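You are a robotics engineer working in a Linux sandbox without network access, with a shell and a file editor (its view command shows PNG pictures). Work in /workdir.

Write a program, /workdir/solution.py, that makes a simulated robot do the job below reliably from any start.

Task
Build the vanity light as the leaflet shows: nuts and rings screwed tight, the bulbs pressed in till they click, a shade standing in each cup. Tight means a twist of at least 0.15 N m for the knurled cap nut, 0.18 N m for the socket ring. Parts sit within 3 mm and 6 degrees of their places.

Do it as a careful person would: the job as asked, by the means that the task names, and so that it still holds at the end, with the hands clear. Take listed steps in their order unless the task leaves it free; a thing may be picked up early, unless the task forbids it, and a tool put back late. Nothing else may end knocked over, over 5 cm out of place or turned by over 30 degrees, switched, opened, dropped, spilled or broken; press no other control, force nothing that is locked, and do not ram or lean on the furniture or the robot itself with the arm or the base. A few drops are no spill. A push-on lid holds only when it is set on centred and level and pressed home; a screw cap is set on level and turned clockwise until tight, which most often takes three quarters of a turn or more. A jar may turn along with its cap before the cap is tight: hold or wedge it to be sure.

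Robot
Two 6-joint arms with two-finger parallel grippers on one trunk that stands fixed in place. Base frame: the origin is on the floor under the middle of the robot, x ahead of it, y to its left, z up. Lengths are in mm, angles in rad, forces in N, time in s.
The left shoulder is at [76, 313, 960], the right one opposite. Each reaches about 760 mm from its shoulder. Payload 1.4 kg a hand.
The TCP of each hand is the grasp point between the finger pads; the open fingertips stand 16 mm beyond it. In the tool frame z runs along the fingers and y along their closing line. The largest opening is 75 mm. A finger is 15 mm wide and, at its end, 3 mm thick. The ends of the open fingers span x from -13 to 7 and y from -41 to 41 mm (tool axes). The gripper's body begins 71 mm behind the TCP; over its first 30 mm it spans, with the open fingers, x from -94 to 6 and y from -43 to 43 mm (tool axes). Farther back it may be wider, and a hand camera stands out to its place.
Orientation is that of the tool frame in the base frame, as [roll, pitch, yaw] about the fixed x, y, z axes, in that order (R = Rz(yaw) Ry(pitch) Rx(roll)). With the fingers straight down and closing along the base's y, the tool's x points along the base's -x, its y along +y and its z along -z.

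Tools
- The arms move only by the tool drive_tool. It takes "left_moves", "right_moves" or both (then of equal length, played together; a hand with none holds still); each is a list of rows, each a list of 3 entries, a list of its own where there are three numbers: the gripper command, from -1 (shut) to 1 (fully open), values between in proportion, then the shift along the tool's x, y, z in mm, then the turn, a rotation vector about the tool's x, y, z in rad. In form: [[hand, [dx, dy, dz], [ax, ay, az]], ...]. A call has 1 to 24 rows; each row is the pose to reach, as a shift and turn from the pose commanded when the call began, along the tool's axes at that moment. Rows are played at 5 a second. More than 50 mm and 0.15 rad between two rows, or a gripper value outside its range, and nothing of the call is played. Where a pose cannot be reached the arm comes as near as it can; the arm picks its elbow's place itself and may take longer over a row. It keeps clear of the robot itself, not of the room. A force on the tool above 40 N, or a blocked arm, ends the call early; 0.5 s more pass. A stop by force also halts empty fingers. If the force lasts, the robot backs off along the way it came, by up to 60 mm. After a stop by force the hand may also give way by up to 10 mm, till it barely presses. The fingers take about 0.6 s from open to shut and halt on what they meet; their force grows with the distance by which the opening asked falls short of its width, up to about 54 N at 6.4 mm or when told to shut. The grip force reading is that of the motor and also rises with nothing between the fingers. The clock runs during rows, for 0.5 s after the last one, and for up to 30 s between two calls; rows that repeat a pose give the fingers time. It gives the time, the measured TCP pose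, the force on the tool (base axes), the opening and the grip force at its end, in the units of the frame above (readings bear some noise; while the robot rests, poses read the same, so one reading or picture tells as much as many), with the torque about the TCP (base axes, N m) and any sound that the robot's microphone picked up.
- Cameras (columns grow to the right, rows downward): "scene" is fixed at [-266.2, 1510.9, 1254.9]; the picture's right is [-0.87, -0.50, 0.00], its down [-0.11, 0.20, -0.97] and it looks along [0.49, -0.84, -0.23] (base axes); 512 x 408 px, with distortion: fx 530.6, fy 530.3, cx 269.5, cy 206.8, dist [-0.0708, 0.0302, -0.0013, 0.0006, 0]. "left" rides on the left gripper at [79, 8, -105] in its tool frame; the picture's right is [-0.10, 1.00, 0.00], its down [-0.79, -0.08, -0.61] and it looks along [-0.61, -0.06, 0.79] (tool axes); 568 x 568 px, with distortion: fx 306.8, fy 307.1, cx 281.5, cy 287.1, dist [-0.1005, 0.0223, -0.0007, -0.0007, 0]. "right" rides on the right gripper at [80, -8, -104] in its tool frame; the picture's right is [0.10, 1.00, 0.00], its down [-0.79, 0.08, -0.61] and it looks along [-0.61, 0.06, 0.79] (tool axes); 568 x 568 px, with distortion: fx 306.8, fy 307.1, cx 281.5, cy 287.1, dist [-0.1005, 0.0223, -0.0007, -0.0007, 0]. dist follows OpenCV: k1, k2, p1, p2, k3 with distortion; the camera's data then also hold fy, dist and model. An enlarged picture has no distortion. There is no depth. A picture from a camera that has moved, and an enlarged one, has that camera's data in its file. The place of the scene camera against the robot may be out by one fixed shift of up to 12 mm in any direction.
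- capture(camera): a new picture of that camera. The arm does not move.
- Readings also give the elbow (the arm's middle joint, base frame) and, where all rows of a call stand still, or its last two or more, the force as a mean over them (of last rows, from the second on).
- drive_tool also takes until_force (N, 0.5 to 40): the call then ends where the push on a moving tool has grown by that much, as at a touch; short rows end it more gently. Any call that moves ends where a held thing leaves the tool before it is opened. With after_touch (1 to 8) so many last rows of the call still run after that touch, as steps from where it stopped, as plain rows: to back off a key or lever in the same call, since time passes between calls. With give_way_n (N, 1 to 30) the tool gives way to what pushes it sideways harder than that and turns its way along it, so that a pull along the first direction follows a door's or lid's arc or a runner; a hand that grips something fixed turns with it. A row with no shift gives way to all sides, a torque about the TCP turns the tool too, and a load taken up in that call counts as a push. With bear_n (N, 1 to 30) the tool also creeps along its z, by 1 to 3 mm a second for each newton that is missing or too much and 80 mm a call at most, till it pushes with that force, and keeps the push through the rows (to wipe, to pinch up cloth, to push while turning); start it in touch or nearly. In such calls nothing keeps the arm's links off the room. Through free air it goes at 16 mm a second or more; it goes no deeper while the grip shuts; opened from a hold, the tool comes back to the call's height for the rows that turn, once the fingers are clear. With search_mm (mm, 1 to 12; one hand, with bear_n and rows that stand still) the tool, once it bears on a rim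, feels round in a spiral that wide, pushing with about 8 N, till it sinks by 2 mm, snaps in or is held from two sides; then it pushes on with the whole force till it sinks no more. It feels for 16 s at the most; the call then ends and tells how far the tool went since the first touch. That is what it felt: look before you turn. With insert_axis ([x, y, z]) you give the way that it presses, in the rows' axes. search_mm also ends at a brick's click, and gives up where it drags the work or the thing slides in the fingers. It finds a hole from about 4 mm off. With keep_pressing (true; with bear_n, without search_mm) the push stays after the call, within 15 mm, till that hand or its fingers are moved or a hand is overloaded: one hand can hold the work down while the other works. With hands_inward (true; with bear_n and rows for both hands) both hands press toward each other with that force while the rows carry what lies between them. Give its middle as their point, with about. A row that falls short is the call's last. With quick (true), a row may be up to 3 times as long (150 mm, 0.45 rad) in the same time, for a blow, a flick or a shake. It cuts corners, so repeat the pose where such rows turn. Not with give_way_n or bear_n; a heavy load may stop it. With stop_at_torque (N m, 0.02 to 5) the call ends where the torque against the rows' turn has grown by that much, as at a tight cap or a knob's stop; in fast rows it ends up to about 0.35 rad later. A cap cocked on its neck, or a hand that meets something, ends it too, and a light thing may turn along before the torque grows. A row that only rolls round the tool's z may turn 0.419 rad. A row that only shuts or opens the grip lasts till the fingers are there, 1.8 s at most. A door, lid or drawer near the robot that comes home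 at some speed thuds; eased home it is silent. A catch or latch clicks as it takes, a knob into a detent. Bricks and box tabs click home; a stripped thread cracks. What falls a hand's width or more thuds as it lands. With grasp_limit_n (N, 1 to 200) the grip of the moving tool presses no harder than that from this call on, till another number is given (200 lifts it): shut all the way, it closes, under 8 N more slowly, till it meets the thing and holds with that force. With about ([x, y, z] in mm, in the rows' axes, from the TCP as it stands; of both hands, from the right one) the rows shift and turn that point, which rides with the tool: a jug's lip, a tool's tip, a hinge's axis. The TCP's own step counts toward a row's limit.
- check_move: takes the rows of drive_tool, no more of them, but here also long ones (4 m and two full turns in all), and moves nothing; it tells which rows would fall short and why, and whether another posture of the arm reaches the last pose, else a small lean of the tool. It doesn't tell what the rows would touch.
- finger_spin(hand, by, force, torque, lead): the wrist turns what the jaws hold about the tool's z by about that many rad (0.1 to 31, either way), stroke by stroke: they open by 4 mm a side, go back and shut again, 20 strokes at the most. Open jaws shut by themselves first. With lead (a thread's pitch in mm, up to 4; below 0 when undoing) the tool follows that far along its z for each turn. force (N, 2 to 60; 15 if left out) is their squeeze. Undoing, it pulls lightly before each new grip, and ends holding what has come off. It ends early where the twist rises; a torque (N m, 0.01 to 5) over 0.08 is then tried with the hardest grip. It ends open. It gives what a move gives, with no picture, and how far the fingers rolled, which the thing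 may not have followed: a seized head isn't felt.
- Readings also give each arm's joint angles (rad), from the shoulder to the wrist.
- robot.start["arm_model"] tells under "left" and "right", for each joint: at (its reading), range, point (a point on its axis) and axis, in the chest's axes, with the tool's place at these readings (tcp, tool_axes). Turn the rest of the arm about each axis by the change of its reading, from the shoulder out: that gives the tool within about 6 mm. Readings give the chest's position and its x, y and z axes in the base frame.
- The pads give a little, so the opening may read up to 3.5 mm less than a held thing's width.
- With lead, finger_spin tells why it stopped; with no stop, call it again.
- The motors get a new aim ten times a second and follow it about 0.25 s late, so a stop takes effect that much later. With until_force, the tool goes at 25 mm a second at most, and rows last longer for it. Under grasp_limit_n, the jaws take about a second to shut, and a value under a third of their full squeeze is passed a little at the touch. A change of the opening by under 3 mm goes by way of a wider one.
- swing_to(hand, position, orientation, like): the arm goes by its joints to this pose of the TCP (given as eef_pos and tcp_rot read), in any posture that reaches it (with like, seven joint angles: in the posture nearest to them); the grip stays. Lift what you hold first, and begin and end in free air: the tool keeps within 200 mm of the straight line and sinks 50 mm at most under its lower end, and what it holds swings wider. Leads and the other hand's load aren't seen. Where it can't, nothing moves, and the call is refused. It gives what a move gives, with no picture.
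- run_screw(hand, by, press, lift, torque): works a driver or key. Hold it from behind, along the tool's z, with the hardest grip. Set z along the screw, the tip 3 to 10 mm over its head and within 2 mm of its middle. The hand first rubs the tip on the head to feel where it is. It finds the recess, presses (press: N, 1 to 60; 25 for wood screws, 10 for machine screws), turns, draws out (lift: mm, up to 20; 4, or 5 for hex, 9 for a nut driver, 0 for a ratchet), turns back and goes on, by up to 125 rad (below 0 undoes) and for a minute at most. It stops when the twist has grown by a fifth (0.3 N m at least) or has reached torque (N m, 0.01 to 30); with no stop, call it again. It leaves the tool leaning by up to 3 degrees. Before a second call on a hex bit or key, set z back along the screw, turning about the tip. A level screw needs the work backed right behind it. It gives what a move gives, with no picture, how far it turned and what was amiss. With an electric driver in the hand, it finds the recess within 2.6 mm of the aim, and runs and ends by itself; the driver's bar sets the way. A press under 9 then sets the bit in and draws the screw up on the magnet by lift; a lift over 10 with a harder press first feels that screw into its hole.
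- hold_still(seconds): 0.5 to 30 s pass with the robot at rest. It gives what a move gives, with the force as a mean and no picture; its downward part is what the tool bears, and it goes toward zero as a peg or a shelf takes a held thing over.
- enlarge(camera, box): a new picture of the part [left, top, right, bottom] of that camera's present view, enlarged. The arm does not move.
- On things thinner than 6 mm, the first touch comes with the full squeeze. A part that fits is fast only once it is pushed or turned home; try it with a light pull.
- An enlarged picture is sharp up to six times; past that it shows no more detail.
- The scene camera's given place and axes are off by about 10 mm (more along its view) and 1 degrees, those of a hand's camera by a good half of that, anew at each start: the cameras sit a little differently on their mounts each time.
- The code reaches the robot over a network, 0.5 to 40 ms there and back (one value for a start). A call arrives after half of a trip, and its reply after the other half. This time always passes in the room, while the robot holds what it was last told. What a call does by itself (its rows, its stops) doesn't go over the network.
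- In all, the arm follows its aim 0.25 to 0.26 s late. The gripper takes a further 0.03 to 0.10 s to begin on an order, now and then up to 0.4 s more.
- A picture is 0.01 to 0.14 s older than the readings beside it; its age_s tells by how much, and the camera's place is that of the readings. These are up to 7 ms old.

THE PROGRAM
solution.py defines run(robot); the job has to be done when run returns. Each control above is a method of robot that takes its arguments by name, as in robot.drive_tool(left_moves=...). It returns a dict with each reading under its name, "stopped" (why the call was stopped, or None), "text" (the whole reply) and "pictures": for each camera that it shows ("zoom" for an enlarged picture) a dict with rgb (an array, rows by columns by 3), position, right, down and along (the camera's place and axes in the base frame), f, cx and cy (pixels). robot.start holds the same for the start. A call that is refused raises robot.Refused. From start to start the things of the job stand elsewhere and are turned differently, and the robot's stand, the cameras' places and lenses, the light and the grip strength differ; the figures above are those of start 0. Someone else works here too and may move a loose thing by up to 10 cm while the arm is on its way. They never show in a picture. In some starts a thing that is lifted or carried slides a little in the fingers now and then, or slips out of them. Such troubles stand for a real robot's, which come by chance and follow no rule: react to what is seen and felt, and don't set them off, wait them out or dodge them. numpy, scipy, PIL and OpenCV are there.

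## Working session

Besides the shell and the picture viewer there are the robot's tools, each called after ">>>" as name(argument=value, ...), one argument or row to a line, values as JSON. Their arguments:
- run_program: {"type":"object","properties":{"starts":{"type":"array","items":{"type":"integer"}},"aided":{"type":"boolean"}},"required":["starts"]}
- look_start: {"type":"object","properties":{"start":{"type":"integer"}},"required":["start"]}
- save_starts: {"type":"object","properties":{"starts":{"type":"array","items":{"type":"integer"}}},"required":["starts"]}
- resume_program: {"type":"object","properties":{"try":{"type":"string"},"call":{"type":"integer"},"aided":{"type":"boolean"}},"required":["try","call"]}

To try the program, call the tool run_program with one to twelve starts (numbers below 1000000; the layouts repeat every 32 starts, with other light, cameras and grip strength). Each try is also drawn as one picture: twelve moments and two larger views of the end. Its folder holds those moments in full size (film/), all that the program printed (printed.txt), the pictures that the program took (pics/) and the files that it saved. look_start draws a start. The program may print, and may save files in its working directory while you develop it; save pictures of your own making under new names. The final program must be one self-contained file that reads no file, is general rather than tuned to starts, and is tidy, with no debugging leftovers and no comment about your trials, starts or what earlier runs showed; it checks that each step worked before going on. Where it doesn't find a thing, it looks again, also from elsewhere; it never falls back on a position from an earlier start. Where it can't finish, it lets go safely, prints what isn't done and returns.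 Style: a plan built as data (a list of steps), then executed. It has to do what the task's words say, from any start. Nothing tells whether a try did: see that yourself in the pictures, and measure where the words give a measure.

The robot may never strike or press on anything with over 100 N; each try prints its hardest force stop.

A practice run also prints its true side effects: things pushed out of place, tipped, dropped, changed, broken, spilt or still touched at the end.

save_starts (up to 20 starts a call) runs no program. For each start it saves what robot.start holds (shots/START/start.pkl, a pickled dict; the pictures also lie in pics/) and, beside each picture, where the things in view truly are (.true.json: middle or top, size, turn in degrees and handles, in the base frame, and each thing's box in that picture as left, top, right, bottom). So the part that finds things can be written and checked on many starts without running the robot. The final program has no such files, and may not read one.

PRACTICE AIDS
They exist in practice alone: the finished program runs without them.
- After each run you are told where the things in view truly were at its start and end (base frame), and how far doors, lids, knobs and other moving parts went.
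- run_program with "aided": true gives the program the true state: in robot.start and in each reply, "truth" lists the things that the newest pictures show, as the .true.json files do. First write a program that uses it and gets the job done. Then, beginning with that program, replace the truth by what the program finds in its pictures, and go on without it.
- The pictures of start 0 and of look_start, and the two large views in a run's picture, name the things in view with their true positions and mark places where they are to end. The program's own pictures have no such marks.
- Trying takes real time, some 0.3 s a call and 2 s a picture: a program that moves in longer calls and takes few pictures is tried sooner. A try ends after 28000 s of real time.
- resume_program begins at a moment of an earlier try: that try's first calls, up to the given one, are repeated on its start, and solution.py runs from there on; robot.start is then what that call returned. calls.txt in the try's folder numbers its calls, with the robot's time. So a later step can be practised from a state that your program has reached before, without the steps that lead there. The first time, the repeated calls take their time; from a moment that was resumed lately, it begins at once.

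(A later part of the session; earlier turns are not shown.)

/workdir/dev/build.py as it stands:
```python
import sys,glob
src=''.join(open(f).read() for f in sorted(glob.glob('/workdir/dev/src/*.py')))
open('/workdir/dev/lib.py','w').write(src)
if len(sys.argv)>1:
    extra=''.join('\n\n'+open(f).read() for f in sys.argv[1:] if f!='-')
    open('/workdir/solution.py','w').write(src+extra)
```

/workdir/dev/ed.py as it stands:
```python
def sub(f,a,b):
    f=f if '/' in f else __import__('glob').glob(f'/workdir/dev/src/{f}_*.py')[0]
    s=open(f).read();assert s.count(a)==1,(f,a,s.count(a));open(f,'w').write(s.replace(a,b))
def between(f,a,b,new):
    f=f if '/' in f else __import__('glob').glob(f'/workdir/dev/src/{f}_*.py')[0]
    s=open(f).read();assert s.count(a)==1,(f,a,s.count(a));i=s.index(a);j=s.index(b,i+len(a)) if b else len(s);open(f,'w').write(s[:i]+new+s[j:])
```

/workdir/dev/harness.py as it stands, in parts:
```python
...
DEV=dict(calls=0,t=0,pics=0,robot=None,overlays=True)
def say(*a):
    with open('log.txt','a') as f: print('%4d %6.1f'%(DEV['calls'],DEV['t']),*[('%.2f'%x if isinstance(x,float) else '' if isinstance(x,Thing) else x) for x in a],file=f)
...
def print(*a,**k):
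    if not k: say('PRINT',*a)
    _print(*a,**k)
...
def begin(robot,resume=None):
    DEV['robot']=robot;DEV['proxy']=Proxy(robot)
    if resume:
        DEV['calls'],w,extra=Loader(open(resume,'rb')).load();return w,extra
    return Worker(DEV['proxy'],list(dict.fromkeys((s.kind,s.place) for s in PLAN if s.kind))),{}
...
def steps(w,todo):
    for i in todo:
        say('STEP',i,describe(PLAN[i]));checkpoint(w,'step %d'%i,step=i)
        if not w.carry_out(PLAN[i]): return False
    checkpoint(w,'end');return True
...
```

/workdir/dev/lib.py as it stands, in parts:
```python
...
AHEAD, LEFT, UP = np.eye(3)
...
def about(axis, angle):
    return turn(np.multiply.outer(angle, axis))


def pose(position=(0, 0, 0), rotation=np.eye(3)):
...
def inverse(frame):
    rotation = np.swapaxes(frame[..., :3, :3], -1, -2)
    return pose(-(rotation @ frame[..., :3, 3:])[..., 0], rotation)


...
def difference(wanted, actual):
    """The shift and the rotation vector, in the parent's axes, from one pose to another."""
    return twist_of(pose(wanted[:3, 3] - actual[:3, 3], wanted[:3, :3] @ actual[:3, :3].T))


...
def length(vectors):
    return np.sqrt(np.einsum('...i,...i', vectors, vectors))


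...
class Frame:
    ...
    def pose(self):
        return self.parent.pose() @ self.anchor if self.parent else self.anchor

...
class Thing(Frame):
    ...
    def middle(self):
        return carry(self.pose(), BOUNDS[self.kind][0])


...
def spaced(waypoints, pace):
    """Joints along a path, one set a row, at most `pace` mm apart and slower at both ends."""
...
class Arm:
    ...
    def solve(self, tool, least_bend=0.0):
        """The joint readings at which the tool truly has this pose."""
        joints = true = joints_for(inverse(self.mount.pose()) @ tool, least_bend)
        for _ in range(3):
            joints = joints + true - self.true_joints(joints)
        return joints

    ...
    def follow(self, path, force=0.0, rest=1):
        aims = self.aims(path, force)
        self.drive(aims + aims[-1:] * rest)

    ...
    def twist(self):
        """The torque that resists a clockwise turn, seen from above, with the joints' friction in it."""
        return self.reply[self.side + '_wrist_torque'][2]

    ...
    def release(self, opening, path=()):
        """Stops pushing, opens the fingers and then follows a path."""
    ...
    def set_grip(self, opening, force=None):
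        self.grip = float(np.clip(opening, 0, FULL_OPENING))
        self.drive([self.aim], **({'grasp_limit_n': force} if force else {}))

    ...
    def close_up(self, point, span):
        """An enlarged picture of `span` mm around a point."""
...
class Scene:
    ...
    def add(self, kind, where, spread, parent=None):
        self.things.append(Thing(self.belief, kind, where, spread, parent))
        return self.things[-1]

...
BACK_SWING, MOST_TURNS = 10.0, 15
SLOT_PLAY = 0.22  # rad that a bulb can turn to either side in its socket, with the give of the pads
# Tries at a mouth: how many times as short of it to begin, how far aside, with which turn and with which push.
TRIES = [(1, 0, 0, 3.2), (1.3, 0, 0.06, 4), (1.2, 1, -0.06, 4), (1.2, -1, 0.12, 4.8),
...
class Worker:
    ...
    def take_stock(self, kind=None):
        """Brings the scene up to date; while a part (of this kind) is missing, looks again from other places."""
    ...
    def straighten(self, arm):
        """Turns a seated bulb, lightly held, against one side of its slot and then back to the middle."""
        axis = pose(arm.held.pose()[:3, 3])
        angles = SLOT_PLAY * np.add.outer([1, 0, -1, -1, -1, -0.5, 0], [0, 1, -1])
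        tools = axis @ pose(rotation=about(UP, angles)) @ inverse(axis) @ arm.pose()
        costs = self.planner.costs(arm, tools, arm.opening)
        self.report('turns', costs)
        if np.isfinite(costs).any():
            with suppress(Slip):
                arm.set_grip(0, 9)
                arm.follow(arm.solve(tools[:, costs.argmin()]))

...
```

```bash
cd /workdir/dev; cat src/e_arm.py; grep -n -i "tongue\|bulb\|shade\|'cup'" src/b_shapes.py
```

```text
# --------------------------------------------------------------------------
# One arm: where it truly is, and how to move it in spite of its friction
# --------------------------------------------------------------------------

OFFSET_SPREAD = np.array([0.015, 0.015, 0.015, 0.045, 0.045, 0.045])
SAG = np.array([1, 1, 0.7, 8.5, 12, 4]) / 1000  # rad per N m, beyond what the motors read
SAG_SPREAD = np.array([0.5, 0.5, 0.8, 3, 5, 7]) / 1000
WOBBLE_SPREAD = np.array([0.0011, 0.0013, 0.0016, 0.002, 0.002, 0.002])  # play and reading noise
FRICTION_LAG = np.array([4.5, 24, 16, 15, 11, 11]) / 1000  # how far a moving joint trails its aim
RESTING_LAG = np.array([0, -3, -3, 0, 0, 0]) / 1000
STIFFNESS = np.array([80, 80, 80, 10, 10, 10])  # N m per rad
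SHOULDER = np.array([0, 1, 0, 0, 0, 0]) * 0.1
SMOOTH_JOINTS = np.array([1, 0, 0, 1, 1, 1]) * 0.1  # the shoulder and the elbow stick and then jump
FOLDING = np.array([0, -0.5, 1, -0.5, 0, 0])  # draws the hand straight in
WEIGHTS = {'bar': 1.8, 'shade': 0.8}
ROW_SHIFT, ROW_TURN, ROW_CREEP, ROWS_PER_CALL = 48.0, 0.145, 0.011, 24


def spaced(waypoints, pace):
    """Joints along a path, one set a row, at most `pace` mm apart and slower at both ends."""
    waypoints = np.array(waypoints)
    fine = np.vstack([waypoints[:1]] + [np.linspace(a, b, 9)[1:] for a, b in zip(waypoints, waypoints[1:])])
    travel = np.r_[0, np.cumsum(row_sizes(fine) + 1e-9)]
    rows = int(travel[-1] / pace) + 2
    speed = np.minimum(1, np.minimum(np.arange(rows) + 1, rows - np.arange(rows)) / 2)
    marks = np.cumsum(speed) / speed.sum() * travel[-1]
    return np.array([np.interp(marks, travel, column) for column in fine.T]).T


def row_sizes(path):
    """The tool's steps along a path of joints; a turn counts like the shift that takes as long."""
    tools = chain(path)[0]
    steps = inverse(tools[:-1]) @ tools[1:]
    turns = Rotation.from_matrix(steps[:, :3, :3]).magnitude()
    return np.maximum(length(steps[:, :3, 3]), turns * ROW_SHIFT / ROW_TURN)


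class Arm:
    """`joints` are as read and `aim` as commanded; `pose` is the tool's believed true pose."""

    def __init__(self, robot, side, belief):
        self.robot, self.side, self.belief = robot, side, belief
        self.sign = 1 if side == 'left' else -1
        self.given_mount = pose((60, 300 * self.sign, 960))
        self.mount = Frame(belief, self.given_mount, (12, 7, 7, 0.01, 0.014, 0.003))
        self.block = belief.enrol(self, 18)
        self.errors = np.outer([0, 1, 0], SAG)  # offset, sag and wobble of each joint
        belief.renew(self.block, np.diag(np.r_[OFFSET_SPREAD, SAG_SPREAD, WOBBLE_SPREAD] ** 2))
        self.joints, self.opening = self.read_joints(robot.start), robot.start[side + '_grip_width']
        self.aim, self.grip = self.joints, FULL_OPENING
        self.held, self.took_at, self.partner, self.calibrated = None, None, None, False
        self.refused = np.zeros((0, 6))  # postures beyond which the robot would not go
        self.mishaps = np.zeros((0, 6))  # postures in which the present step went wrong
        picture = robot.start['pictures'][side]
        axes = Rotation.from_matrix(np.c_[picture['right'], picture['down'], picture['along']]).as_matrix()
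        lens = self.pose() @ inverse(self.given_pose(self.joints)) @ pose(picture['position'], axes)
        self.wide = View(picture, self)
        self.camera = Frame(belief, lens, (4, 4, 10, 0.006, 0.006, 0.006), self, lens)

    # Where the arm is

    def given_pose(self, joints):
        return self.given_mount @ chain(joints)[0]

    def stretch(self):
        """The motors make up for the wrist's offset by reaching out this share of a link, less so near full reach."""
        return 0.9 * self.errors[0, 3]

    def least_bend(self):
        return max(0.16, 2 * abs(self.stretch()) ** 0.5)

    def hidden_bend(self, joints):
        """How much straighter the elbow is than it reads; this can only change slowly."""
        bend = joints[..., 2] - STRAIGHT_ELBOW
        return (bend - np.sqrt(np.maximum(bend ** 2 - 4 * self.stretch(), 0))) / 2

    def limits(self):
        return JOINT_LOW + np.eye(6)[2] * self.least_bend(), JOINT_HIGH

    def true_joints(self, joints):
        offset, sag, wobble = self.errors
        bend = np.maximum(joints[..., 2:3] - STRAIGHT_ELBOW, 0.9 * self.least_bend())
        return joints + offset + sag * gravity_torques(joints) + wobble + FOLDING * 2 * self.stretch() ** 2 / bend ** 3

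    def pose(self, joints=None):
        return self.mount.pose() @ chain(self.true_joints(self.joints if joints is None else joints))[0]

    def solve(self, tool, least_bend=0.0):
        """The joint readings at which the tool truly has this pose."""
        joints = true = joints_for(inverse(self.mount.pose()) @ tool, least_bend)
        for _ in range(3):
            joints = joints + true - self.true_joints(joints)
        return joints

    def bulk(self, joints):
        """Centres and radii of a few large balls that hold the whole arm."""
        tool, points, _ = chain(self.true_joints(joints))
        centres = np.concatenate([LINK_BALLS[:, :6] @ points, carry(tool, BULKY_HAND[:, :3])], -2)
        return carry(self.mount.pose(), centres), np.r_[LINK_BALLS[:, 6], BULKY_HAND[:, 3]]

    def balls(self, joints, opening, load=None):
        """Centres and radii of many small balls that fill the arm and its load."""
        tool, points, _ = chain(self.true_joints(joints))
        load = np.zeros((0, 3)) if load is None else load
        hand = np.vstack([HAND_BALLS[:, :3] + np.outer(HAND_BALLS[:, 4], LEFT) * opening / 2, load])
        centres = np.concatenate([LINK_BALLS[:, :6] @ points, carry(tool, hand)], -2)
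        radii = np.r_[LINK_BALLS[:, 6], HAND_BALLS[:, 3] + SPARE_ROOM, np.zeros(len(load))]
        return carry(self.mount.pose(), centres), radii

    def twists(self, joints):
        return adjoint(self.mount.pose()) @ joint_twists(self.true_joints(joints))

    def trimmed(self, riding, wanted, tolerances, leeway):
        """Joints that bring a frame riding on the tool near a pose; each joint moves only by about its leeway."""
        joints = self.joints
        for _ in range(3):
            at = self.pose(joints) @ riding
            slopes = adjoint(pose(-at[:3, 3])) @ self.twists(joints) / np.c_[tolerances]
            gone = slopes @ (joints - self.joints) + difference(wanted, at) / tolerances
            slopes = slopes * leeway
            joints = self.joints + leeway * np.linalg.solve(slopes.T @ slopes + np.eye(6), slopes.T @ gone)
        return joints

    def sensitivity(self):
        result, twists = self.mount.sensitivity(), self.twists(self.joints)
        result[:, self.block] += np.hstack([twists, twists * gravity_torques(self.joints), twists])
        return result

    def absorb(self, step):
        self.errors += step.reshape(3, 6)

    def read_joints(self, reply):
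        """The joints that fit both the angle readings and the pose reading."""
        angles = np.array(reply[self.side + '_joint angles'])[[0, 1, 3, 4, 5, 6]]
        joints = (angles - np.array([0, 0, 1, 1, 1, 0]) * np.pi / 2) * [-self.sign, 1, 1, 1, self.sign, self.sign]
        axes = Rotation.from_euler('xyz', reply[self.side + '_tcp_rot']).as_matrix()
        tool, scale = chain(joints)[0], np.repeat([0.003, 1], 3)
        miss = twist_of(inverse(self.given_mount @ tool) @ pose(reply[self.side + '_eef_pos'], axes)) * scale
        slopes = scale[:, None] * (adjoint(inverse(tool)) @ joint_twists(joints))
        return joints + np.linalg.solve(slopes.T @ slopes + np.eye(6), slopes.T @ miss)

    def assume(self, joints, opening):
        """Takes the arm to be at these joints; the farther it went, the more its wobble changed."""
        moved = length(joints - self.joints)
        keep = np.exp(-moved / 0.3 - min(40 * moved, 0.16))
        self.belief.renew(slice(self.block.stop - 6, self.block.stop), np.diag(WOBBLE_SPREAD ** 2), keep)
        self.errors[2] *= keep
        self.joints, self.opening = joints, opening

    def doubt(self):
        """Allows for the arm being farther from where it is believed than is usual."""
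        wobble = slice(self.block.stop - 6, self.block.stop)
        self.belief.covariance[wobble, wobble] += np.diag(4 * WOBBLE_SPREAD) ** 2

    def note(self, reply):
        self.assume(self.read_joints(reply), reply[self.side + '_grip_width'])
        self.reply = reply

    # How it moves

    def rows(self, aims, grips):
        """The rows of drive_tool that lead from the present aim through these."""
        steps = [twist_of(step) for step in inverse(chain(self.aim)[0]) @ chain(aims)[0]]
        return [[2 * grip / FULL_OPENING - 1, step[:3].tolist(), step[3:].tolist()] for grip, step in zip(grips, steps)]

    def too_far(self, aims):
        """For each step from one of these aims to the next, whether it needs more than one row."""
        return (row_sizes(aims) > ROW_SHIFT) | (np.abs(np.diff(self.hidden_bend(aims))) > ROW_CREEP)

    def drive(self, aims, grips=None, **options):
        """Commands these joints and openings, a row each; by default the grip stays."""
        rows = np.c_[np.vstack([self.aim, aims]), np.r_[self.grip, [self.grip] * len(aims) if grips is None else grips]]
        rows[:, 2] = np.maximum(rows[:, 2], STRAIGHT_ELBOW + self.least_bend() - 0.11)
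        while (long := np.flatnonzero(self.too_far(rows[:, :6]))).size:
            rows = np.insert(rows, long + 1, (rows[long] + rows[long + 1]) / 2, 0)
        for some in np.array_split(rows[1:], (len(rows) - 2) // ROWS_PER_CALL + 1):
            reply = self.robot.drive_tool(**{self.side + '_moves': self.rows(some[:, :6], some[:, 6])}, **options)
            self.note(reply)
            self.partner.note(reply)
            self.aim, self.grip = some[-1, :6], some[-1, 6]
            if self.held:
                self.held.clicked |= any(sound in reply['text'] for sound in ('snap', 'click'))
                self.held.clicked &= 'heard: pop' not in reply['text']
            if 'out of reach' in reply['text']:
                self.refused = np.vstack([self.refused, self.joints])
            if reply['stopped'] or 'out of reach' in reply['text']:
                self.catch_up()
                self.partner.catch_up()
                if 'left the tool' in reply['text']:
                    raise Slip(f'the {self.side} hand lost its hold')
                raise Trouble(f'the {self.side} arm was stopped: {reply["stopped"] or "out of reach"}')

    def catch_up(self):
        """Commands the arm to just where it is, as a stop leaves the commanded pose unknown."""
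        self.aim = self.joints
        names = ('eef_pos', 'tcp_rot', 'joint angles')
        position, orientation, angles = (list(self.reply[f'{self.side}_{name}']) for name in names)
        with suppress(self.robot.Refused):
            self.note(self.robot.swing_to(hand=self.side, position=position, orientation=orientation, like=angles))

    def lead(self, joints, force):
        """How far the aim has to lie beyond these joints to bear the load and press with a force."""
        if not self.held:
            return RESTING_LAG
        slopes = self.slopes(self.held.anchor[:3, 3], joints)
        return RESTING_LAG + (force + WEIGHTS.get(self.held.kind, 0.2) * UP) @ slopes / 1000 / STIFFNESS

    def aims(self, path, force=0.0):
        """The aims that make the readings follow these joints: each moving joint is led by its friction lag."""
        at, way, aims = self.joints, np.zeros(6), []
        for joints in path:
            moving = np.abs(joints - at) > 0.0005
            way, at = np.where(moving, np.sign(joints - at), way), np.where(moving, joints, at)
            aims.append(joints + way * FRICTION_LAG + self.lead(joints, force))
        return aims

    def follow(self, path, force=0.0, rest=1):
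        aims = self.aims(path, force)
        self.drive(aims + aims[-1:] * rest)

    def go(self, waypoints, pace=36.0, **options):
        self.follow(spaced([self.joints] + list(waypoints), pace), **options)

    def glide(self, tool, pace=10.0, rest=2, **options):
        """Goes straight to a tool pose."""
        start = self.pose()
        step = twist_of(inverse(start) @ tool)
        self.go(self.solve(start @ twisted(np.outer(np.linspace(0, 1, 5)[1:], step))), pace, rest=rest, **options)

    def steady(self, joints):
        """Shakes the smooth joints free of their friction, ever less, so that they come to rest as asked."""
        joints = np.where(SMOOTH_JOINTS, joints, self.joints)
        fading = np.r_[np.linspace(2.0, 0.7, 14) * np.resize([1, 1, -1, -1], 14), 0]
        shake = np.outer(fading, FRICTION_LAG * (SMOOTH_JOINTS > 0))
        self.drive(joints + self.lead(joints, 0) + shake)

    def slopes(self, point, joints):
        """How a point that rides on the tool moves with each joint."""
        return (adjoint(pose(-carry(self.pose(joints), point))) @ self.twists(joints))[:3]

    def shoulder_turn(self, depth, joints=None):
        """The change of the joints by which the shoulder alone lowers the tool."""
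        return -depth / self.slopes(PINCH, self.joints if joints is None else joints)[2, 1] * (SHOULDER > 0)

    def before_sinking(self, tool, depth):
        joints = self.solve(tool)
        return self.pose(joints - self.shoulder_turn(depth, joints))

    def sink(self, depth):
        """Lowers the tool by the shoulder alone, and pushes on if friction holds it back."""
        goal = self.joints + self.shoulder_turn(depth)
        self.follow(np.linspace(self.joints, goal, 4)[1:])
        for _ in range(4):
            missing = ((self.pose() - self.pose(goal)) @ pose(PINCH))[2, 3]
            if missing < 1.5:
                return
            self.drive([self.aim + self.shoulder_turn(min(missing, 4))] * 2)

    def drag(self, start, way, distance, push):
        """Sets the carried part down at a posture and slides it along a level way, pushing lightly and shaking."""
        slopes = self.slopes(self.held.anchor[:3, 3], start)
        self.steady(start)
        landed = start + self.lead(start, 0) + FRICTION_LAG * (SHOULDER > 0)
        pushing = start + self.lead(start, -push * UP) + FRICTION_LAG * (SHOULDER > 0)
        onward = np.linalg.pinv(slopes * [1, 1, 0, 1, 0, 0]) @ way
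        sway = FRICTION_LAG * [1.6, 0, 0, 0, 1.6 * np.sign(slopes[:, 0] @ slopes[:, 4]), 1.3]
        shake = np.outer(np.resize([1, 1, -1, -1], 17), sway)
        sliding = pushing + np.outer(np.linspace(0, distance, 17), onward) + shake
        self.drive(np.vstack([np.linspace(self.aim, landed, 5)[1:], np.linspace(landed, pushing, 4)[1:], sliding]))

    def wriggle(self, joints, force=0.0):
        """Goes to a posture and pushes down, while the wrist shakes the carried part free of friction and ledges."""
        share = np.minimum(np.arange(1, 13) / 8, 1)
        lag = np.sign((joints - self.joints).round(3)) * FRICTION_LAG * (SMOOTH_JOINTS == 0)
        lag[1] = FRICTION_LAG[1] if force else lag[1]
        lead = self.lead(joints, -force * UP) + lag
        shake = np.outer([1.6, 1.6, -1.6, -1.6] * 2 + [1.2, -1.2, 0, 0], FRICTION_LAG * (SMOOTH_JOINTS > 0))
        leads = lead + np.outer(np.maximum(1 - 2 * share, 0), self.aim - self.joints - lead)
        self.drive(self.joints + np.outer(share, joints - self.joints) + leads + shake)

    def twist(self):
        """The torque that resists a clockwise turn, seen from above, with the joints' friction in it."""
        return self.reply[self.side + '_wrist_torque'][2]

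    def turn_shut(self, path, opening):
        """Shuts the fingers and follows a path; returns the twist at its end, endless if they slipped."""
        aims = [self.aim] + self.aims(spaced(path, 46))
        try:
            self.drive(aims + aims[-1:], [opening] * (len(aims) + 1), grasp_limit_n=200)
        except Slip:
            return np.inf
        return self.twist()

    def release(self, opening, path=()):
        """Stops pushing, opens the fingers and then follows a path."""
        for _ in range(3):
            aims = self.aims([self.joints, self.joints, *path])
            try:
                return self.drive(aims, [self.grip] + [min(opening, FULL_OPENING)] * (len(aims) - 1))
            except Slip:
                self.grip = min(opening, FULL_OPENING)

    def set_grip(self, opening, force=None):
        self.grip = float(np.clip(opening, 0, FULL_OPENING))
        self.drive([self.aim], **({'grasp_limit_n': force} if force else {}))

    # What it sees

    def picture(self):
        return View(self.robot.capture(camera=self.side)['pictures'][self.side], self)

    def close_up(self, point, span):
        """An enlarged picture of `span` mm around a point."""
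        seen, wide = carry(inverse(self.camera.pose()), point), self.wide
        half = np.clip(wide.focal[0] * span / 2 / length(seen), wide.size[0] / 12, wide.size[0] / 2 - 1)
        middle = np.clip(wide.project(seen), half, wide.size - half)
        box = np.r_[middle - half, middle + half].round().tolist()
        return View(self.robot.enlarge(camera=self.side, box=box)['pictures']['zoom'], self)
142:BAR_THICKNESS, SLEEVE_HEIGHT, CUP_FLOOR, TONGUE = 8.8, 19.7, 3.8, 12.3
168:def bulb_shape():
169:    bulb = Shape().box(6.35, 2.3, 0.15, TONGUE, (6, 3, 7)).solid(Tube(7.8, TONGUE, 45.9))
170:    bulb.circle(7.93, TONGUE, count=20).circle(7.7, 21, count=20).wall(7.93, TONGUE, 21, count=4)
171:    return bulb.wall(7.64, 21, 45.9).dome(7.64, 45.9, 7.4)
211:    'cup': Shape().tube(28.45, 26.3, 15.85).circle(11.3, CUP_FLOOR).solid(Tube(28, 0, CUP_FLOOR, 11.3)),
213:    'bulb': bulb_shape(),
214:    'shade': Shape().tube(24.54, 20.8, 84.6),
216:FOOT_RADIUS = {'nut': 11.4, 'sleeve': 14.9, 'cup': 28.5, 'ring': 16.2, 'bulb': 7.9, 'shade': 24.6}
217:TWO_WAY = ('sleeve', 'ring', 'shade')  # these look the same upside down
```

```bash
cd /workdir/dev; cat > x25.py <<'E'
ATTEMPTS=1
def tyaw(w,part):
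    ts=[t for t in DEV.get('truth',[]) if t['name'].endswith('bulb')]
    t=min(ts,key=lambda t:length(np.subtract(t['centre'],part.middle()))) if ts else None
    return (t['yaw']%180-90,t['tilt'],t['foot_top_z'][0]) if t else None
def probe(self,arm):
    part=arm.held;arm.close_up(part.middle(),60)
    axis=pose(part.pose()[:3,3]);T0=arm.pose();idle=arm.twist()
    say('PROBE start',tyaw(self,part))
    for force in (9,16,28):
        try:
            arm.set_grip(0,force);out=[]
            for a in (0.1,0.2,0.3,0.4,0.3,0.2,0.1,0,-0.1,-0.2,-0.3,-0.4,-0.3,-0.2,-0.1,0):
                arm.follow(arm.solve((axis@pose(rotation=about(UP,[a]))@inverse(axis)@T0)))
                say('PROBE',force,'asked %.0f hand %.1f'%(np.degrees(a),np.degrees(difference(arm.pose(),T0)[5])),'bulb',tyaw(self,part),'twist %.2f'%(arm.twist()-idle),arm.reply[arm.side+'_contact_force'],arm.reply[arm.side+'_finger_force'])
        except Trouble as e: say('PROBE trouble',e)
Worker.straighten=probe
@guarded
def run(robot):
    w,_=begin(robot)
    w.take_stock()
    ok=steps(w,[18]);print('END',ok,DEV['calls'])
E
python3 build.py harness.py x25.py
```

```text
(no output)
```

>>> run_program(
  starts=[5,12],
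  aided=true,
)

```text
start 5: the program ran to its end; ended at 195 s after 125 calls; force stops 0; side effects: none; picture: runs/058_start5/film.png
truly, at the start (base frame, mm): cover bar middle [328.0, -30.0, 744.0], turned -90.0 degrees; stem sleeve middle [340.0, 243.0, 750.0], turned 60.0 degrees; shade cup middle [407.0, 77.0, 748.0], turned 93.0 degrees; opal shade middle [372.0, -275.0, 782.0], turned 19.0 degrees; stem sleeve middle [398.0, 3.0, 750.0], turned 137.0 degrees; shade cup middle [466.0, 178.0, 748.0], turned -87.0 degrees; opal shade middle [504.0, -279.0, 782.0], turned 21.0 degrees; stem sleeve middle [527.0, 251.0, 750.0], turned -5.0 degrees; shade cup middle [741.0, 267.0, 748.0], turned -19.0 degrees; opal shade middle [585.0, -287.0, 782.0], turned 158.0 degrees; knurled cap nut middle [404.0, 179.0, 749.0], turned -76.0 degrees; knurled cap nut middle [694.0, -311.0, 749.0], turned -24.0 degrees; socket ring middle [461.0, -186.0, 753.0], turned -155.0 degrees; capsule bulb middle [495.0, -133.0, 766.0], turned 144.0 degrees; socket ring middle [413.0, -124.0, 753.0], turned 53.0 degrees; capsule bulb middle [492.0, -43.0, 766.0], turned 60.0 degrees
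truly, at the end (base frame, mm): cover bar middle [328.0, -30.0, 744.0], turned -90.0 degrees; stem sleeve middle [340.0, 243.0, 750.0], turned 60.0 degrees; shade cup middle [407.0, 77.0, 748.0], turned 93.0 degrees; opal shade middle [372.0, -275.0, 782.0], turned 19.0 degrees; stem sleeve middle [398.0, 3.0, 750.0], turned 137.0 degrees; shade cup middle [466.0, 178.0, 748.0], turned -87.0 degrees; opal shade middle [504.0, -279.0, 782.0], turned 21.0 degrees; stem sleeve middle [527.0, 251.0, 750.0], turned -5.0 degrees; shade cup middle [741.0, 267.0, 748.0], turned -19.0 degrees; opal shade middle [585.0, -287.0, 782.0], turned 158.0 degrees; knurled cap nut middle [404.0, 179.0, 749.0], turned -76.0 degrees; socket ring middle [461.0, -186.0, 753.0], turned -155.0 degrees; capsule bulb middle [495.0, -133.0, 766.0], turned 144.0 degrees; socket ring middle [413.0, -124.0, 753.0], turned 53.0 degrees; capsule bulb middle [540.0, -30.0, 848.0], turned 97.0 degrees; socket ring middle [289.0, -321.0, 753.0], turned -91.0 degrees
END True 125

start 12: the program ran to its end; ended at 176 s after 121 calls; force stops 0; side effects: none; picture: runs/058_start12/film.png
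truly, at the start (base frame, mm): cover bar middle [309.0, -40.0, 744.0], turned -89.0 degrees; stem sleeve middle [676.0, 221.0, 750.0], turned -105.0 degrees; shade cup middle [377.0, 246.0, 748.0], turned -51.0 degrees; opal shade middle [377.0, -289.0, 782.0], turned 173.0 degrees; stem sleeve middle [472.0, 82.0, 750.0], turned -23.0 degrees; shade cup middle [478.0, 236.0, 748.0], turned 114.0 degrees; opal shade middle [449.0, -164.0, 782.0], turned -9.0 degrees; stem sleeve middle [343.0, 164.0, 750.0], turned -76.0 degrees; shade cup middle [575.0, 248.0, 748.0], turned -98.0 degrees; opal shade middle [511.0, -298.0, 782.0], turned 178.0 degrees; knurled cap nut middle [475.0, 161.0, 749.0], turned -67.0 degrees; knurled cap nut middle [371.0, 55.0, 749.0], turned 69.0 degrees; socket ring middle [696.0, -296.0, 753.0], turned -134.0 degrees; capsule bulb middle [584.0, -16.0, 766.0], turned -170.0 degrees; socket ring middle [406.0, 113.0, 753.0], turned -117.0 degrees; capsule bulb middle [436.0, -243.0, 766.0], turned 160.0 degrees
truly, at the end (base frame, mm): cover bar middle [309.0, -40.0, 744.0], turned -89.0 degrees; stem sleeve middle [676.0, 221.0, 750.0], turned -105.0 degrees; shade cup middle [377.0, 246.0, 748.0], turned -51.0 degrees; opal shade middle [377.0, -289.0, 782.0], turned 173.0 degrees; stem sleeve middle [472.0, 82.0, 750.0], turned -23.0 degrees; shade cup middle [478.0, 236.0, 748.0], turned 114.0 degrees; opal shade middle [449.0, -164.0, 782.0], turned -9.0 degrees; stem sleeve middle [343.0, 164.0, 750.0], turned -76.0 degrees; shade cup middle [575.0, 248.0, 748.0], turned -98.0 degrees; opal shade middle [511.0, -298.0, 782.0], turned 178.0 degrees; knurled cap nut middle [475.0, 161.0, 749.0], turned -67.0 degrees; knurled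 cap nut middle [371.0, 55.0, 749.0], turned 69.0 degrees; socket ring middle [696.0, -296.0, 753.0], turned -134.0 degrees; capsule bulb middle [584.0, -16.0, 766.0], turned -170.0 degrees; socket ring middle [406.0, 113.0, 753.0], turned -117.0 degrees; socket ring middle [291.0, -296.0, 753.0], turned -166.0 degrees
END True 121
```

```bash
cd /workdir/runs; for s in 5 12; do echo == $s; grep "PROBE\|TEXT\|SPIN\|>> home\|>> entered" 058_start$s/log.txt | cut -c12-200; done
```

```text
== 5
   SPIN free before 3 after 2
   SPIN held before 3 after 2
   SPIN held before 1 after 0
   >> entered [-0.7  -0.84 -7.55 -0.21  0.89 -0.26] [ 0.67  0.72 -0.16] TRUE [ 0. -1.] foot 84 tilt 1 yaw 90 BEL [-0.2 -0.8] 83.8
   TEXT drive_tool None heard: snap
   >> home 4 [-0.12  0.49 -1.74] [1.4, -0.4, 8.2] TRUE [ 0.  0.] foot 81 tilt 0 yaw 90 BEL [-0.3 -0.2] 79.3
 PROBE start (0.0, 0, 821.0)
 PROBE 9 asked 6 hand 5.2 bulb (4.0, 0, 821.0) twist -0.08 [-6.4, -2.6, 0.7] 12.10
 PROBE 9 asked 11 hand 10.5 bulb (8.0, 0, 821.0) twist -0.14 [-7.0, -2.4, -0.7] 11.90
 PROBE 9 asked 17 hand 16.3 bulb (10.0, 0, 821.0) twist -0.20 [-6.8, -1.3, -0.3] 12.60
 PROBE 9 asked 23 hand 22.4 bulb (10.0, 0, 821.0) twist -0.15 [-7.8, -2.1, 0.1] 12.10
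 PROBE 9 asked 17 hand 17.8 bulb (7.0, 0, 821.0) twist 0.07 [6.0, 1.9, -0.3] 11.80
 PROBE 9 asked 11 hand 12.2 bulb (3.0, 0, 821.0) twist 0.10 [5.8, 2.5, 0.7] 11.60
 PROBE 9 asked 6 hand 6.4 bulb (0.0, 0, 821.0) twist 0.10 [5.6, 1.8, -0.4] 11.40
 PROBE 9 asked 0 hand 0.9 bulb (-4.0, 0, 821.0) twist 0.07 [6.0, 2.9, -1.2] 11.20
 PROBE 9 asked -6 hand -4.9 bulb (-8.0, 0, 821.0) twist 0.16 [4.3, 1.8, -0.6] 11.50
 PROBE 9 asked -11 hand -10.4 bulb (-10.0, 0, 821.0) twist 0.22 [6.0, 2.8, -0.9] 11.10
 PROBE 9 asked -17 hand -16.1 bulb (-10.0, 0, 821.0) twist 0.22 [2.4, -0.1, -0.2] 11.40
 PROBE 9 asked -23 hand -22.1 bulb (-10.0, 0, 821.0) twist 0.19 [-4.6, -4.4, -0.8] 12.40
 PROBE 9 asked -17 hand -17.7 bulb (-6.0, 0, 821.0) twist -0.05 [6.9, 2.9, -1.2] 12.30
 PROBE 9 asked -11 hand -12.0 bulb (-2.0, 0, 821.0) twist -0.08 [-4.3, -1.9, 1.0] 12.30
 PROBE 9 asked -6 hand -6.3 bulb (2.0, 0, 821.0) twist -0.10 [-5.0, -2.3, -0.1] 12.20
 PROBE 9 asked 0 hand -0.7 bulb (6.0, 0, 821.0) twist -0.09 [-6.0, -2.9, 0.2] 11.70
 PROBE 16 asked 6 hand 5.1 bulb (9.0, 0, 821.0) twist -0.13 [-5.4, -1.8, -0.5] 14.60
 PROBE 16 asked 11 hand 10.5 bulb (10.0, 0, 821.0) twist -0.15 [-6.0, -1.5, -0.3] 14.70
 PROBE 16 asked 17 hand 16.3 bulb (11.0, 0, 821.0) twist -0.24 [-6.2, -0.3, -0.7] 14.80
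 PROBE 16 asked 23 hand 22.2 bulb (11.0, 0, 821.0) twist -0.20 [-6.3, -1.1, 0.0] 15.20
 PROBE 16 asked 17 hand 17.7 bulb (7.0, 0, 821.0) twist 0.09 [6.3, 1.6, -0.6] 14.90
 PROBE 16 asked 11 hand 12.3 bulb (4.0, 0, 821.0) twist 0.08 [5.9, 2.8, 0.6] 14.70
 PROBE 16 asked 6 hand 6.6 bulb (0.0, 0, 821.0) twist 0.13 [4.7, 1.6, 0.1] 15.00
 PROBE 16 asked 0 hand 0.7 bulb (-4.0, 0, 821.0) twist 0.12 [5.9, 1.9, 0.1] 14.50
 PROBE 16 asked -6 hand -5.0 bulb (-8.0, 0, 821.0) twist 0.10 [5.7, 2.8, -0.9] 14.60
 PROBE 16 asked -11 hand -10.3 bulb (-10.0, 0, 821.0) twist 0.24 [6.6, 2.7, -0.5] 14.80
 PROBE 16 asked -17 hand -16.0 bulb (-11.0, 0, 821.0) twist 0.26 [-3.7, -2.2, -1.2] 15.20
 PROBE 16 asked -23 hand -21.9 bulb (-11.0, 0, 821.0) twist 0.21 [-3.5, -2.4, 0.3] 16.20
 PROBE 16 asked -17 hand -17.6 bulb (-7.0, 0, 821.0) twist -0.05 [7.1, 4.9, -1.1] 15.20
 PROBE 16 asked -11 hand -12.0 bulb (-3.0, 0, 821.0) twist -0.10 [-6.1, -2.7, -0.6] 15.30
 PROBE 16 asked -6 hand -6.3 bulb (1.0, 0, 821.0) twist -0.09 [-6.0, -2.5, -0.5] 14.90
 PROBE 16 asked 0 hand -0.4 bulb (6.0, 0, 821.0) twist -0.08 [-6.0, -1.6, -0.1] 15.20
 PROBE 28 asked 6 hand 5.0 bulb (9.0, 0, 821.0) twist -0.16 [-6.2, -1.9, -0.8] 24.40
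 PROBE 28 asked 11 hand 10.4 bulb (11.0, 0, 821.0) twist -0.25 [-6.9, -2.3, -0.4] 24.00
 PROBE 28 asked 17 hand 16.3 bulb (12.0, 0, 821.0) twist -0.29 [-6.6, -0.5, -0.7] 24.90
 PROBE 28 asked 23 hand 21.7 bulb (12.0, 0, 821.0) twist -0.36 [-6.9, -0.3, -0.1] 25.40
 PROBE 28 asked 17 hand 18.0 bulb (9.0, 0, 821.0) twist 0.06 [6.9, 3.1, -0.7] 25.20
 PROBE 28 asked 11 hand 12.4 bulb (5.0, 0, 821.0) twist 0.08 [5.7, 2.7, -0.8] 24.40
 PROBE 28 asked 6 hand 6.6 bulb (0.0, 0, 821.0) twist 0.13 [6.4, 3.3, -0.6] 24.80
 PROBE 28 asked 0 hand 0.7 bulb (-4.0, 0, 821.0) twist 0.06 [3.6, 2.7, -1.3] 24.30
 PROBE 28 asked -6 hand -4.8 bulb (-9.0, 0, 821.0) twist 0.14 [5.7, 2.0, 0.2] 24.30
 PROBE 28 asked -11 hand -10.1 bulb (-11.0, 0, 821.0) twist 0.28 [6.2, 2.4, -0.8] 25.10
 PROBE 28 asked -17 hand -15.6 bulb (-12.0, 0, 821.0) twist 0.33 [6.2, 2.0, -2.1] 25.10
 PROBE 28 asked -23 hand -21.3 bulb (-12.0, 0, 821.0) twist 0.37 [-4.2, -4.4, -0.3] 26.10
 PROBE 28 asked -17 hand -17.5 bulb (-8.0, 0, 821.0) twist -0.07 [6.0, 3.8, 0.0] 25.70
 PROBE 28 asked -11 hand -12.1 bulb (-3.0, 0, 821.0) twist -0.10 [1.5, 2.2, 0.2] 25.40
 PROBE 28 asked -6 hand -6.3 bulb (3.0, 0, 821.0) twist -0.09 [-5.8, -1.5, -0.3] 25.50
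 PROBE 28 asked 0 hand -0.8 bulb (7.0, 0, 821.0) twist -0.15 [-5.6, -2.1, -0.3] 25.00
== 12
   SPIN 146.16 95.94
   SPIN 95.91 96.38
   SPIN 90.82 91.81
   >> entered [-0.53 -0.36 -7.93 -0.07  0.53 -0.46] [ 0.6   0.74 -0.32] TRUE [ 44.  14.] foot 0 tilt 0 yaw -170 BEL [-0.2 -0.3] 83.5
   TEXT drive_tool None heard: snap
   >> home 4 [-0.41  0.65 -1.09] [1.7, -0.5, 7.5] TRUE [ 44.  14.] foot 0 tilt 0 yaw -170 BEL [-0.3 -0.3] 79.9
 PROBE start (-80.0, 0, 740.0)
 PROBE 9 asked 6 hand 5.1 bulb (-80.0, 0, 740.0) twist -0.13 [-7.5, -4.5, -0.6] 11.30
 PROBE 9 asked 11 hand 10.5 bulb (-80.0, 0, 740.0) twist -0.16 [-7.5, -3.1, -0.2] 11.10
 PROBE 9 asked 17 hand 16.3 bulb (-80.0, 0, 740.0) twist -0.19 [-8.3, -2.1, -1.5] 10.90
 PROBE 9 asked 23 hand 22.0 bulb (-80.0, 0, 740.0) twist -0.19 [-9.5, -2.8, -1.5] 11.20
 PROBE 9 asked 17 hand 17.7 bulb (-80.0, 0, 740.0) twist 0.08 [7.5, 2.9, 1.4] 11.20
 PROBE 9 asked 11 hand 12.2 bulb (-80.0, 0, 740.0) twist 0.10 [8.2, 3.6, 1.4] 11.20
 PROBE 9 asked 6 hand 6.5 bulb (-80.0, 0, 740.0) twist 0.09 [7.0, 3.4, 1.0] 10.80
 PROBE 9 asked 0 hand 0.8 bulb (-80.0, 0, 740.0) twist 0.11 [7.0, 3.0, 0.2] 11.40
 PROBE 9 asked -6 hand -5.0 bulb (-80.0, 0, 740.0) twist 0.12 [8.6, 2.8, 0.1] 10.80
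 PROBE 9 asked -11 hand -10.4 bulb (-80.0, 0, 740.0) twist 0.17 [3.2, 2.4, -0.8] 11.00
 PROBE 9 asked -17 hand -16.2 bulb (-80.0, 0, 740.0) twist 0.18 [8.7, 2.9, -1.2] 10.40
 PROBE 9 asked -23 hand -22.0 bulb (-80.0, 0, 740.0) twist 0.19 [-2.7, -2.1, -1.5] 11.00
 PROBE 9 asked -17 hand -17.5 bulb (-80.0, 0, 740.0) twist -0.09 [4.7, 3.6, 2.0] 11.00
 PROBE 9 asked -11 hand -12.0 bulb (-80.0, 0, 740.0) twist -0.12 [-4.2, -2.4, -1.2] 10.20
 PROBE 9 asked -6 hand -6.0 bulb (-80.0, 0, 740.0) twist -0.10 [-7.0, -3.8, -1.1] 10.70
 PROBE 9 asked 0 hand -0.9 bulb (-80.0, 0, 740.0) twist -0.12 [-6.0, -2.8, -1.2] 10.80
 PROBE 16 asked 6 hand 5.0 bulb (-80.0, 0, 740.0) twist -0.17 [-7.6, -2.9, -2.4] 14.30
 PROBE 16 asked 11 hand 10.6 bulb (-80.0, 0, 740.0) twist -0.28 [-9.0, -2.6, -1.4] 14.10
 PROBE 16 asked 17 hand 16.1 bulb (-80.0, 0, 740.0) twist -0.25 [-5.3, -1.1, -1.1] 14.40
 PROBE 16 asked 23 hand 22.0 bulb (-80.0, 0, 740.0) twist -0.24 [-8.6, -1.6, -2.3] 15.50
 PROBE 16 asked 17 hand 17.8 bulb (-80.0, 0, 740.0) twist 0.09 [8.2, 2.7, 0.5] 15.80
 PROBE 16 asked 11 hand 12.4 bulb (-80.0, 0, 740.0) twist 0.10 [8.0, 2.7, 0.5] 15.20
 PROBE 16 asked 6 hand 6.7 bulb (-80.0, 0, 740.0) twist 0.08 [6.9, 3.3, 0.4] 15.10
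 PROBE 16 asked 0 hand 1.0 bulb (-80.0, 0, 740.0) twist 0.10 [7.4, 2.2, 1.3] 15.40
 PROBE 16 asked -6 hand -4.5 bulb (-80.0, 0, 740.0) twist 0.19 [5.5, 1.9, 0.5] 14.70
 PROBE 16 asked -11 hand -10.5 bulb (-80.0, 0, 740.0) twist 0.13 [4.1, 2.5, -0.5] 14.70
 PROBE 16 asked -17 hand -16.0 bulb (-80.0, 0, 740.0) twist 0.23 [5.9, 2.8, 0.0] 14.10
 PROBE 16 asked -23 hand -21.6 bulb (-80.0, 0, 740.0) twist 0.24 [-0.9, -2.4, -0.2] 13.80
 PROBE 16 asked -17 hand -17.7 bulb (-80.0, 0, 740.0) twist -0.09 [8.2, 5.2, 0.6] 14.20
 PROBE 16 asked -11 hand -12.0 bulb (-80.0, 0, 740.0) twist -0.08 [-7.4, -3.4, -1.6] 13.30
 PROBE 16 asked -6 hand -6.3 bulb (-80.0, 0, 740.0) twist -0.11 [-4.5, -1.9, -1.1] 14.20
 PROBE 16 asked 0 hand -0.6 bulb (-80.0, 0, 740.0) twist -0.12 [-7.2, -3.1, -1.3] 13.80
 PROBE 28 asked 6 hand 4.7 bulb (-80.0, 0, 740.0) twist -0.20 [-7.4, -2.3, -2.0] 29.40
 PROBE 28 asked 11 hand 9.9 bulb (-80.0, 0, 740.0) twist -0.38 [-9.2, -1.8, -2.2] 28.70
 PROBE 28 asked 17 hand 15.2 bulb (-80.0, 0, 740.0) twist -0.46 [-8.2, -2.3, -1.2] 29.10
 PROBE 28 asked 23 hand 21.2 bulb (-80.0, 0, 740.0) twist -0.43 [-7.6, -2.3, -1.5] 29.90
 PROBE 28 asked 17 hand 17.6 bulb (-80.0, 0, 740.0) twist 0.05 [8.6, 3.3, 0.6] 29.70
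 PROBE 28 asked 11 hand 12.1 bulb (-80.0, 0, 740.0) twist 0.07 [7.8, 2.4, 0.6] 30.00
 PROBE 28 asked 6 hand 6.6 bulb (-80.0, 0, 740.0) twist 0.06 [7.3, 3.5, 1.0] 29.60
 PROBE 28 asked 0 hand 1.1 bulb (-80.0, 0, 740.0) twist 0.16 [6.9, 3.4, 1.3] 29.40
 PROBE 28 asked -6 hand -4.2 bulb (-80.0, 0, 740.0) twist 0.27 [5.1, 1.3, 0.6] 28.90
 PROBE 28 asked -11 hand -9.6 bulb (-80.0, 0, 740.0) twist 0.28 [4.9, 1.5, -0.6] 29.30
 PROBE 28 asked -17 hand -15.3 bulb (-80.0, 0, 740.0) twist 0.34 [8.5, 3.0, -0.2] 29.10
 PROBE 28 asked -23 hand -20.6 bulb (-80.0, 0, 740.0) twist 0.42 [-5.5, -4.9, -2.8] 29.10
 PROBE 28 asked -17 hand -17.3 bulb (-80.0, 0, 740.0) twist -0.04 [-7.3, -3.2, -1.7] 29.10
 PROBE 28 asked -11 hand -12.1 bulb (-80.0, 0, 740.0) twist -0.13 [-6.8, -3.3, -1.8] 28.70
 PROBE 28 asked -6 hand -6.7 bulb (-80.0, 0, 740.0) twist -0.14 [-6.7, -2.6, -1.5] 29.20
 PROBE 28 asked 0 hand -0.9 bulb (-80.0, 0, 740.0) twist -0.10 [-5.2, -1.2, -0.8] 29.00
```

```bash
cd /workdir/dev; cat > _e.py <<'E'
from ed import *
sub('i',"""SLOT_PLAY = 0.22  # rad that a bulb can turn to either side in its socket, with the give of the pads
""","""SLOT_PLAY = 0.27  # rad that the hand turns to bring a bulb from one side of its slot to the middle
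SLOT_SWEEPS = np.outer([-1, 1], (0.3, 0.4, 0.5, 0.6)).ravel()  # the longer, the surer a bulb is to reach a side
""")
sub('i',"""        angles = SLOT_PLAY * np.add.outer([1, 0, -1, -1, -1, -0.5, 0], [0, 1, -1])
        tools = axis @ pose(rotation=about(UP, angles)) @ inverse(axis) @ arm.pose()
        costs = self.planner.costs(arm, tools, arm.opening)
""","""        forth, back = np.minimum(np.arange(1, 11) / 5, 1), np.maximum(np.arange(-6, 4) / 3, 0)
        angles = np.outer(forth, SLOT_SWEEPS) - np.outer(back, SLOT_PLAY * np.sign(SLOT_SWEEPS))
        tools = axis @ pose(rotation=about(UP, angles)) @ inverse(axis) @ arm.pose()
        costs = self.planner.costs(arm, tools, arm.opening) - 6 * np.abs(SLOT_SWEEPS)
""")
E
python3 _e.py; cat > x26.py <<'E'
ATTEMPTS=2
def tyaw(w,part):
    ts=[t for t in DEV.get('truth',[]) if t['name'].endswith('bulb')]
    t=min(ts,key=lambda t:length(np.subtract(t['centre'],part.middle()))) if ts else None
    return (t['yaw']%180-90,t['tilt'],t['foot_top_z'][0]) if t and t['foot_top_z'][0]>800 else None
_st=Worker.straighten
def probe(self,arm):
    part=arm.held;arm.close_up(part.middle(),60)
    axis=pose(part.pose()[:3,3]);T0=arm.pose()
    for pre in (0,1,-1):
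        if pre:
            arm.release(23,spaced([arm.joints,arm.solve(axis@pose(rotation=about(UP,-0.15*pre))@inverse(axis)@T0)],30))
            arm.set_grip(0,16)
            arm.follow(arm.solve(axis@pose(rotation=about(UP,np.array([0,0.15,0.25,0.25])*pre))@inverse(axis)@T0))
            arm.release(23,spaced([arm.joints,arm.solve(T0)],30));arm.set_grip(0,28)
        b=tyaw(self,part);_st(self,arm)
        say('PROBE',arm.side,pre,'before',b,'after',tyaw(self,part),'hand %.0f'%np.degrees(difference(arm.pose(),T0)[5]))
        if b is None: break
Worker.straighten=probe
@guarded
def run(robot):
    w,_=begin(robot)
    w.take_stock()
    ok=steps(w,[19,20,18]);print('END',ok,DEV['calls'])
E
python3 build.py harness.py x26.py
```

```text
(no output)
```

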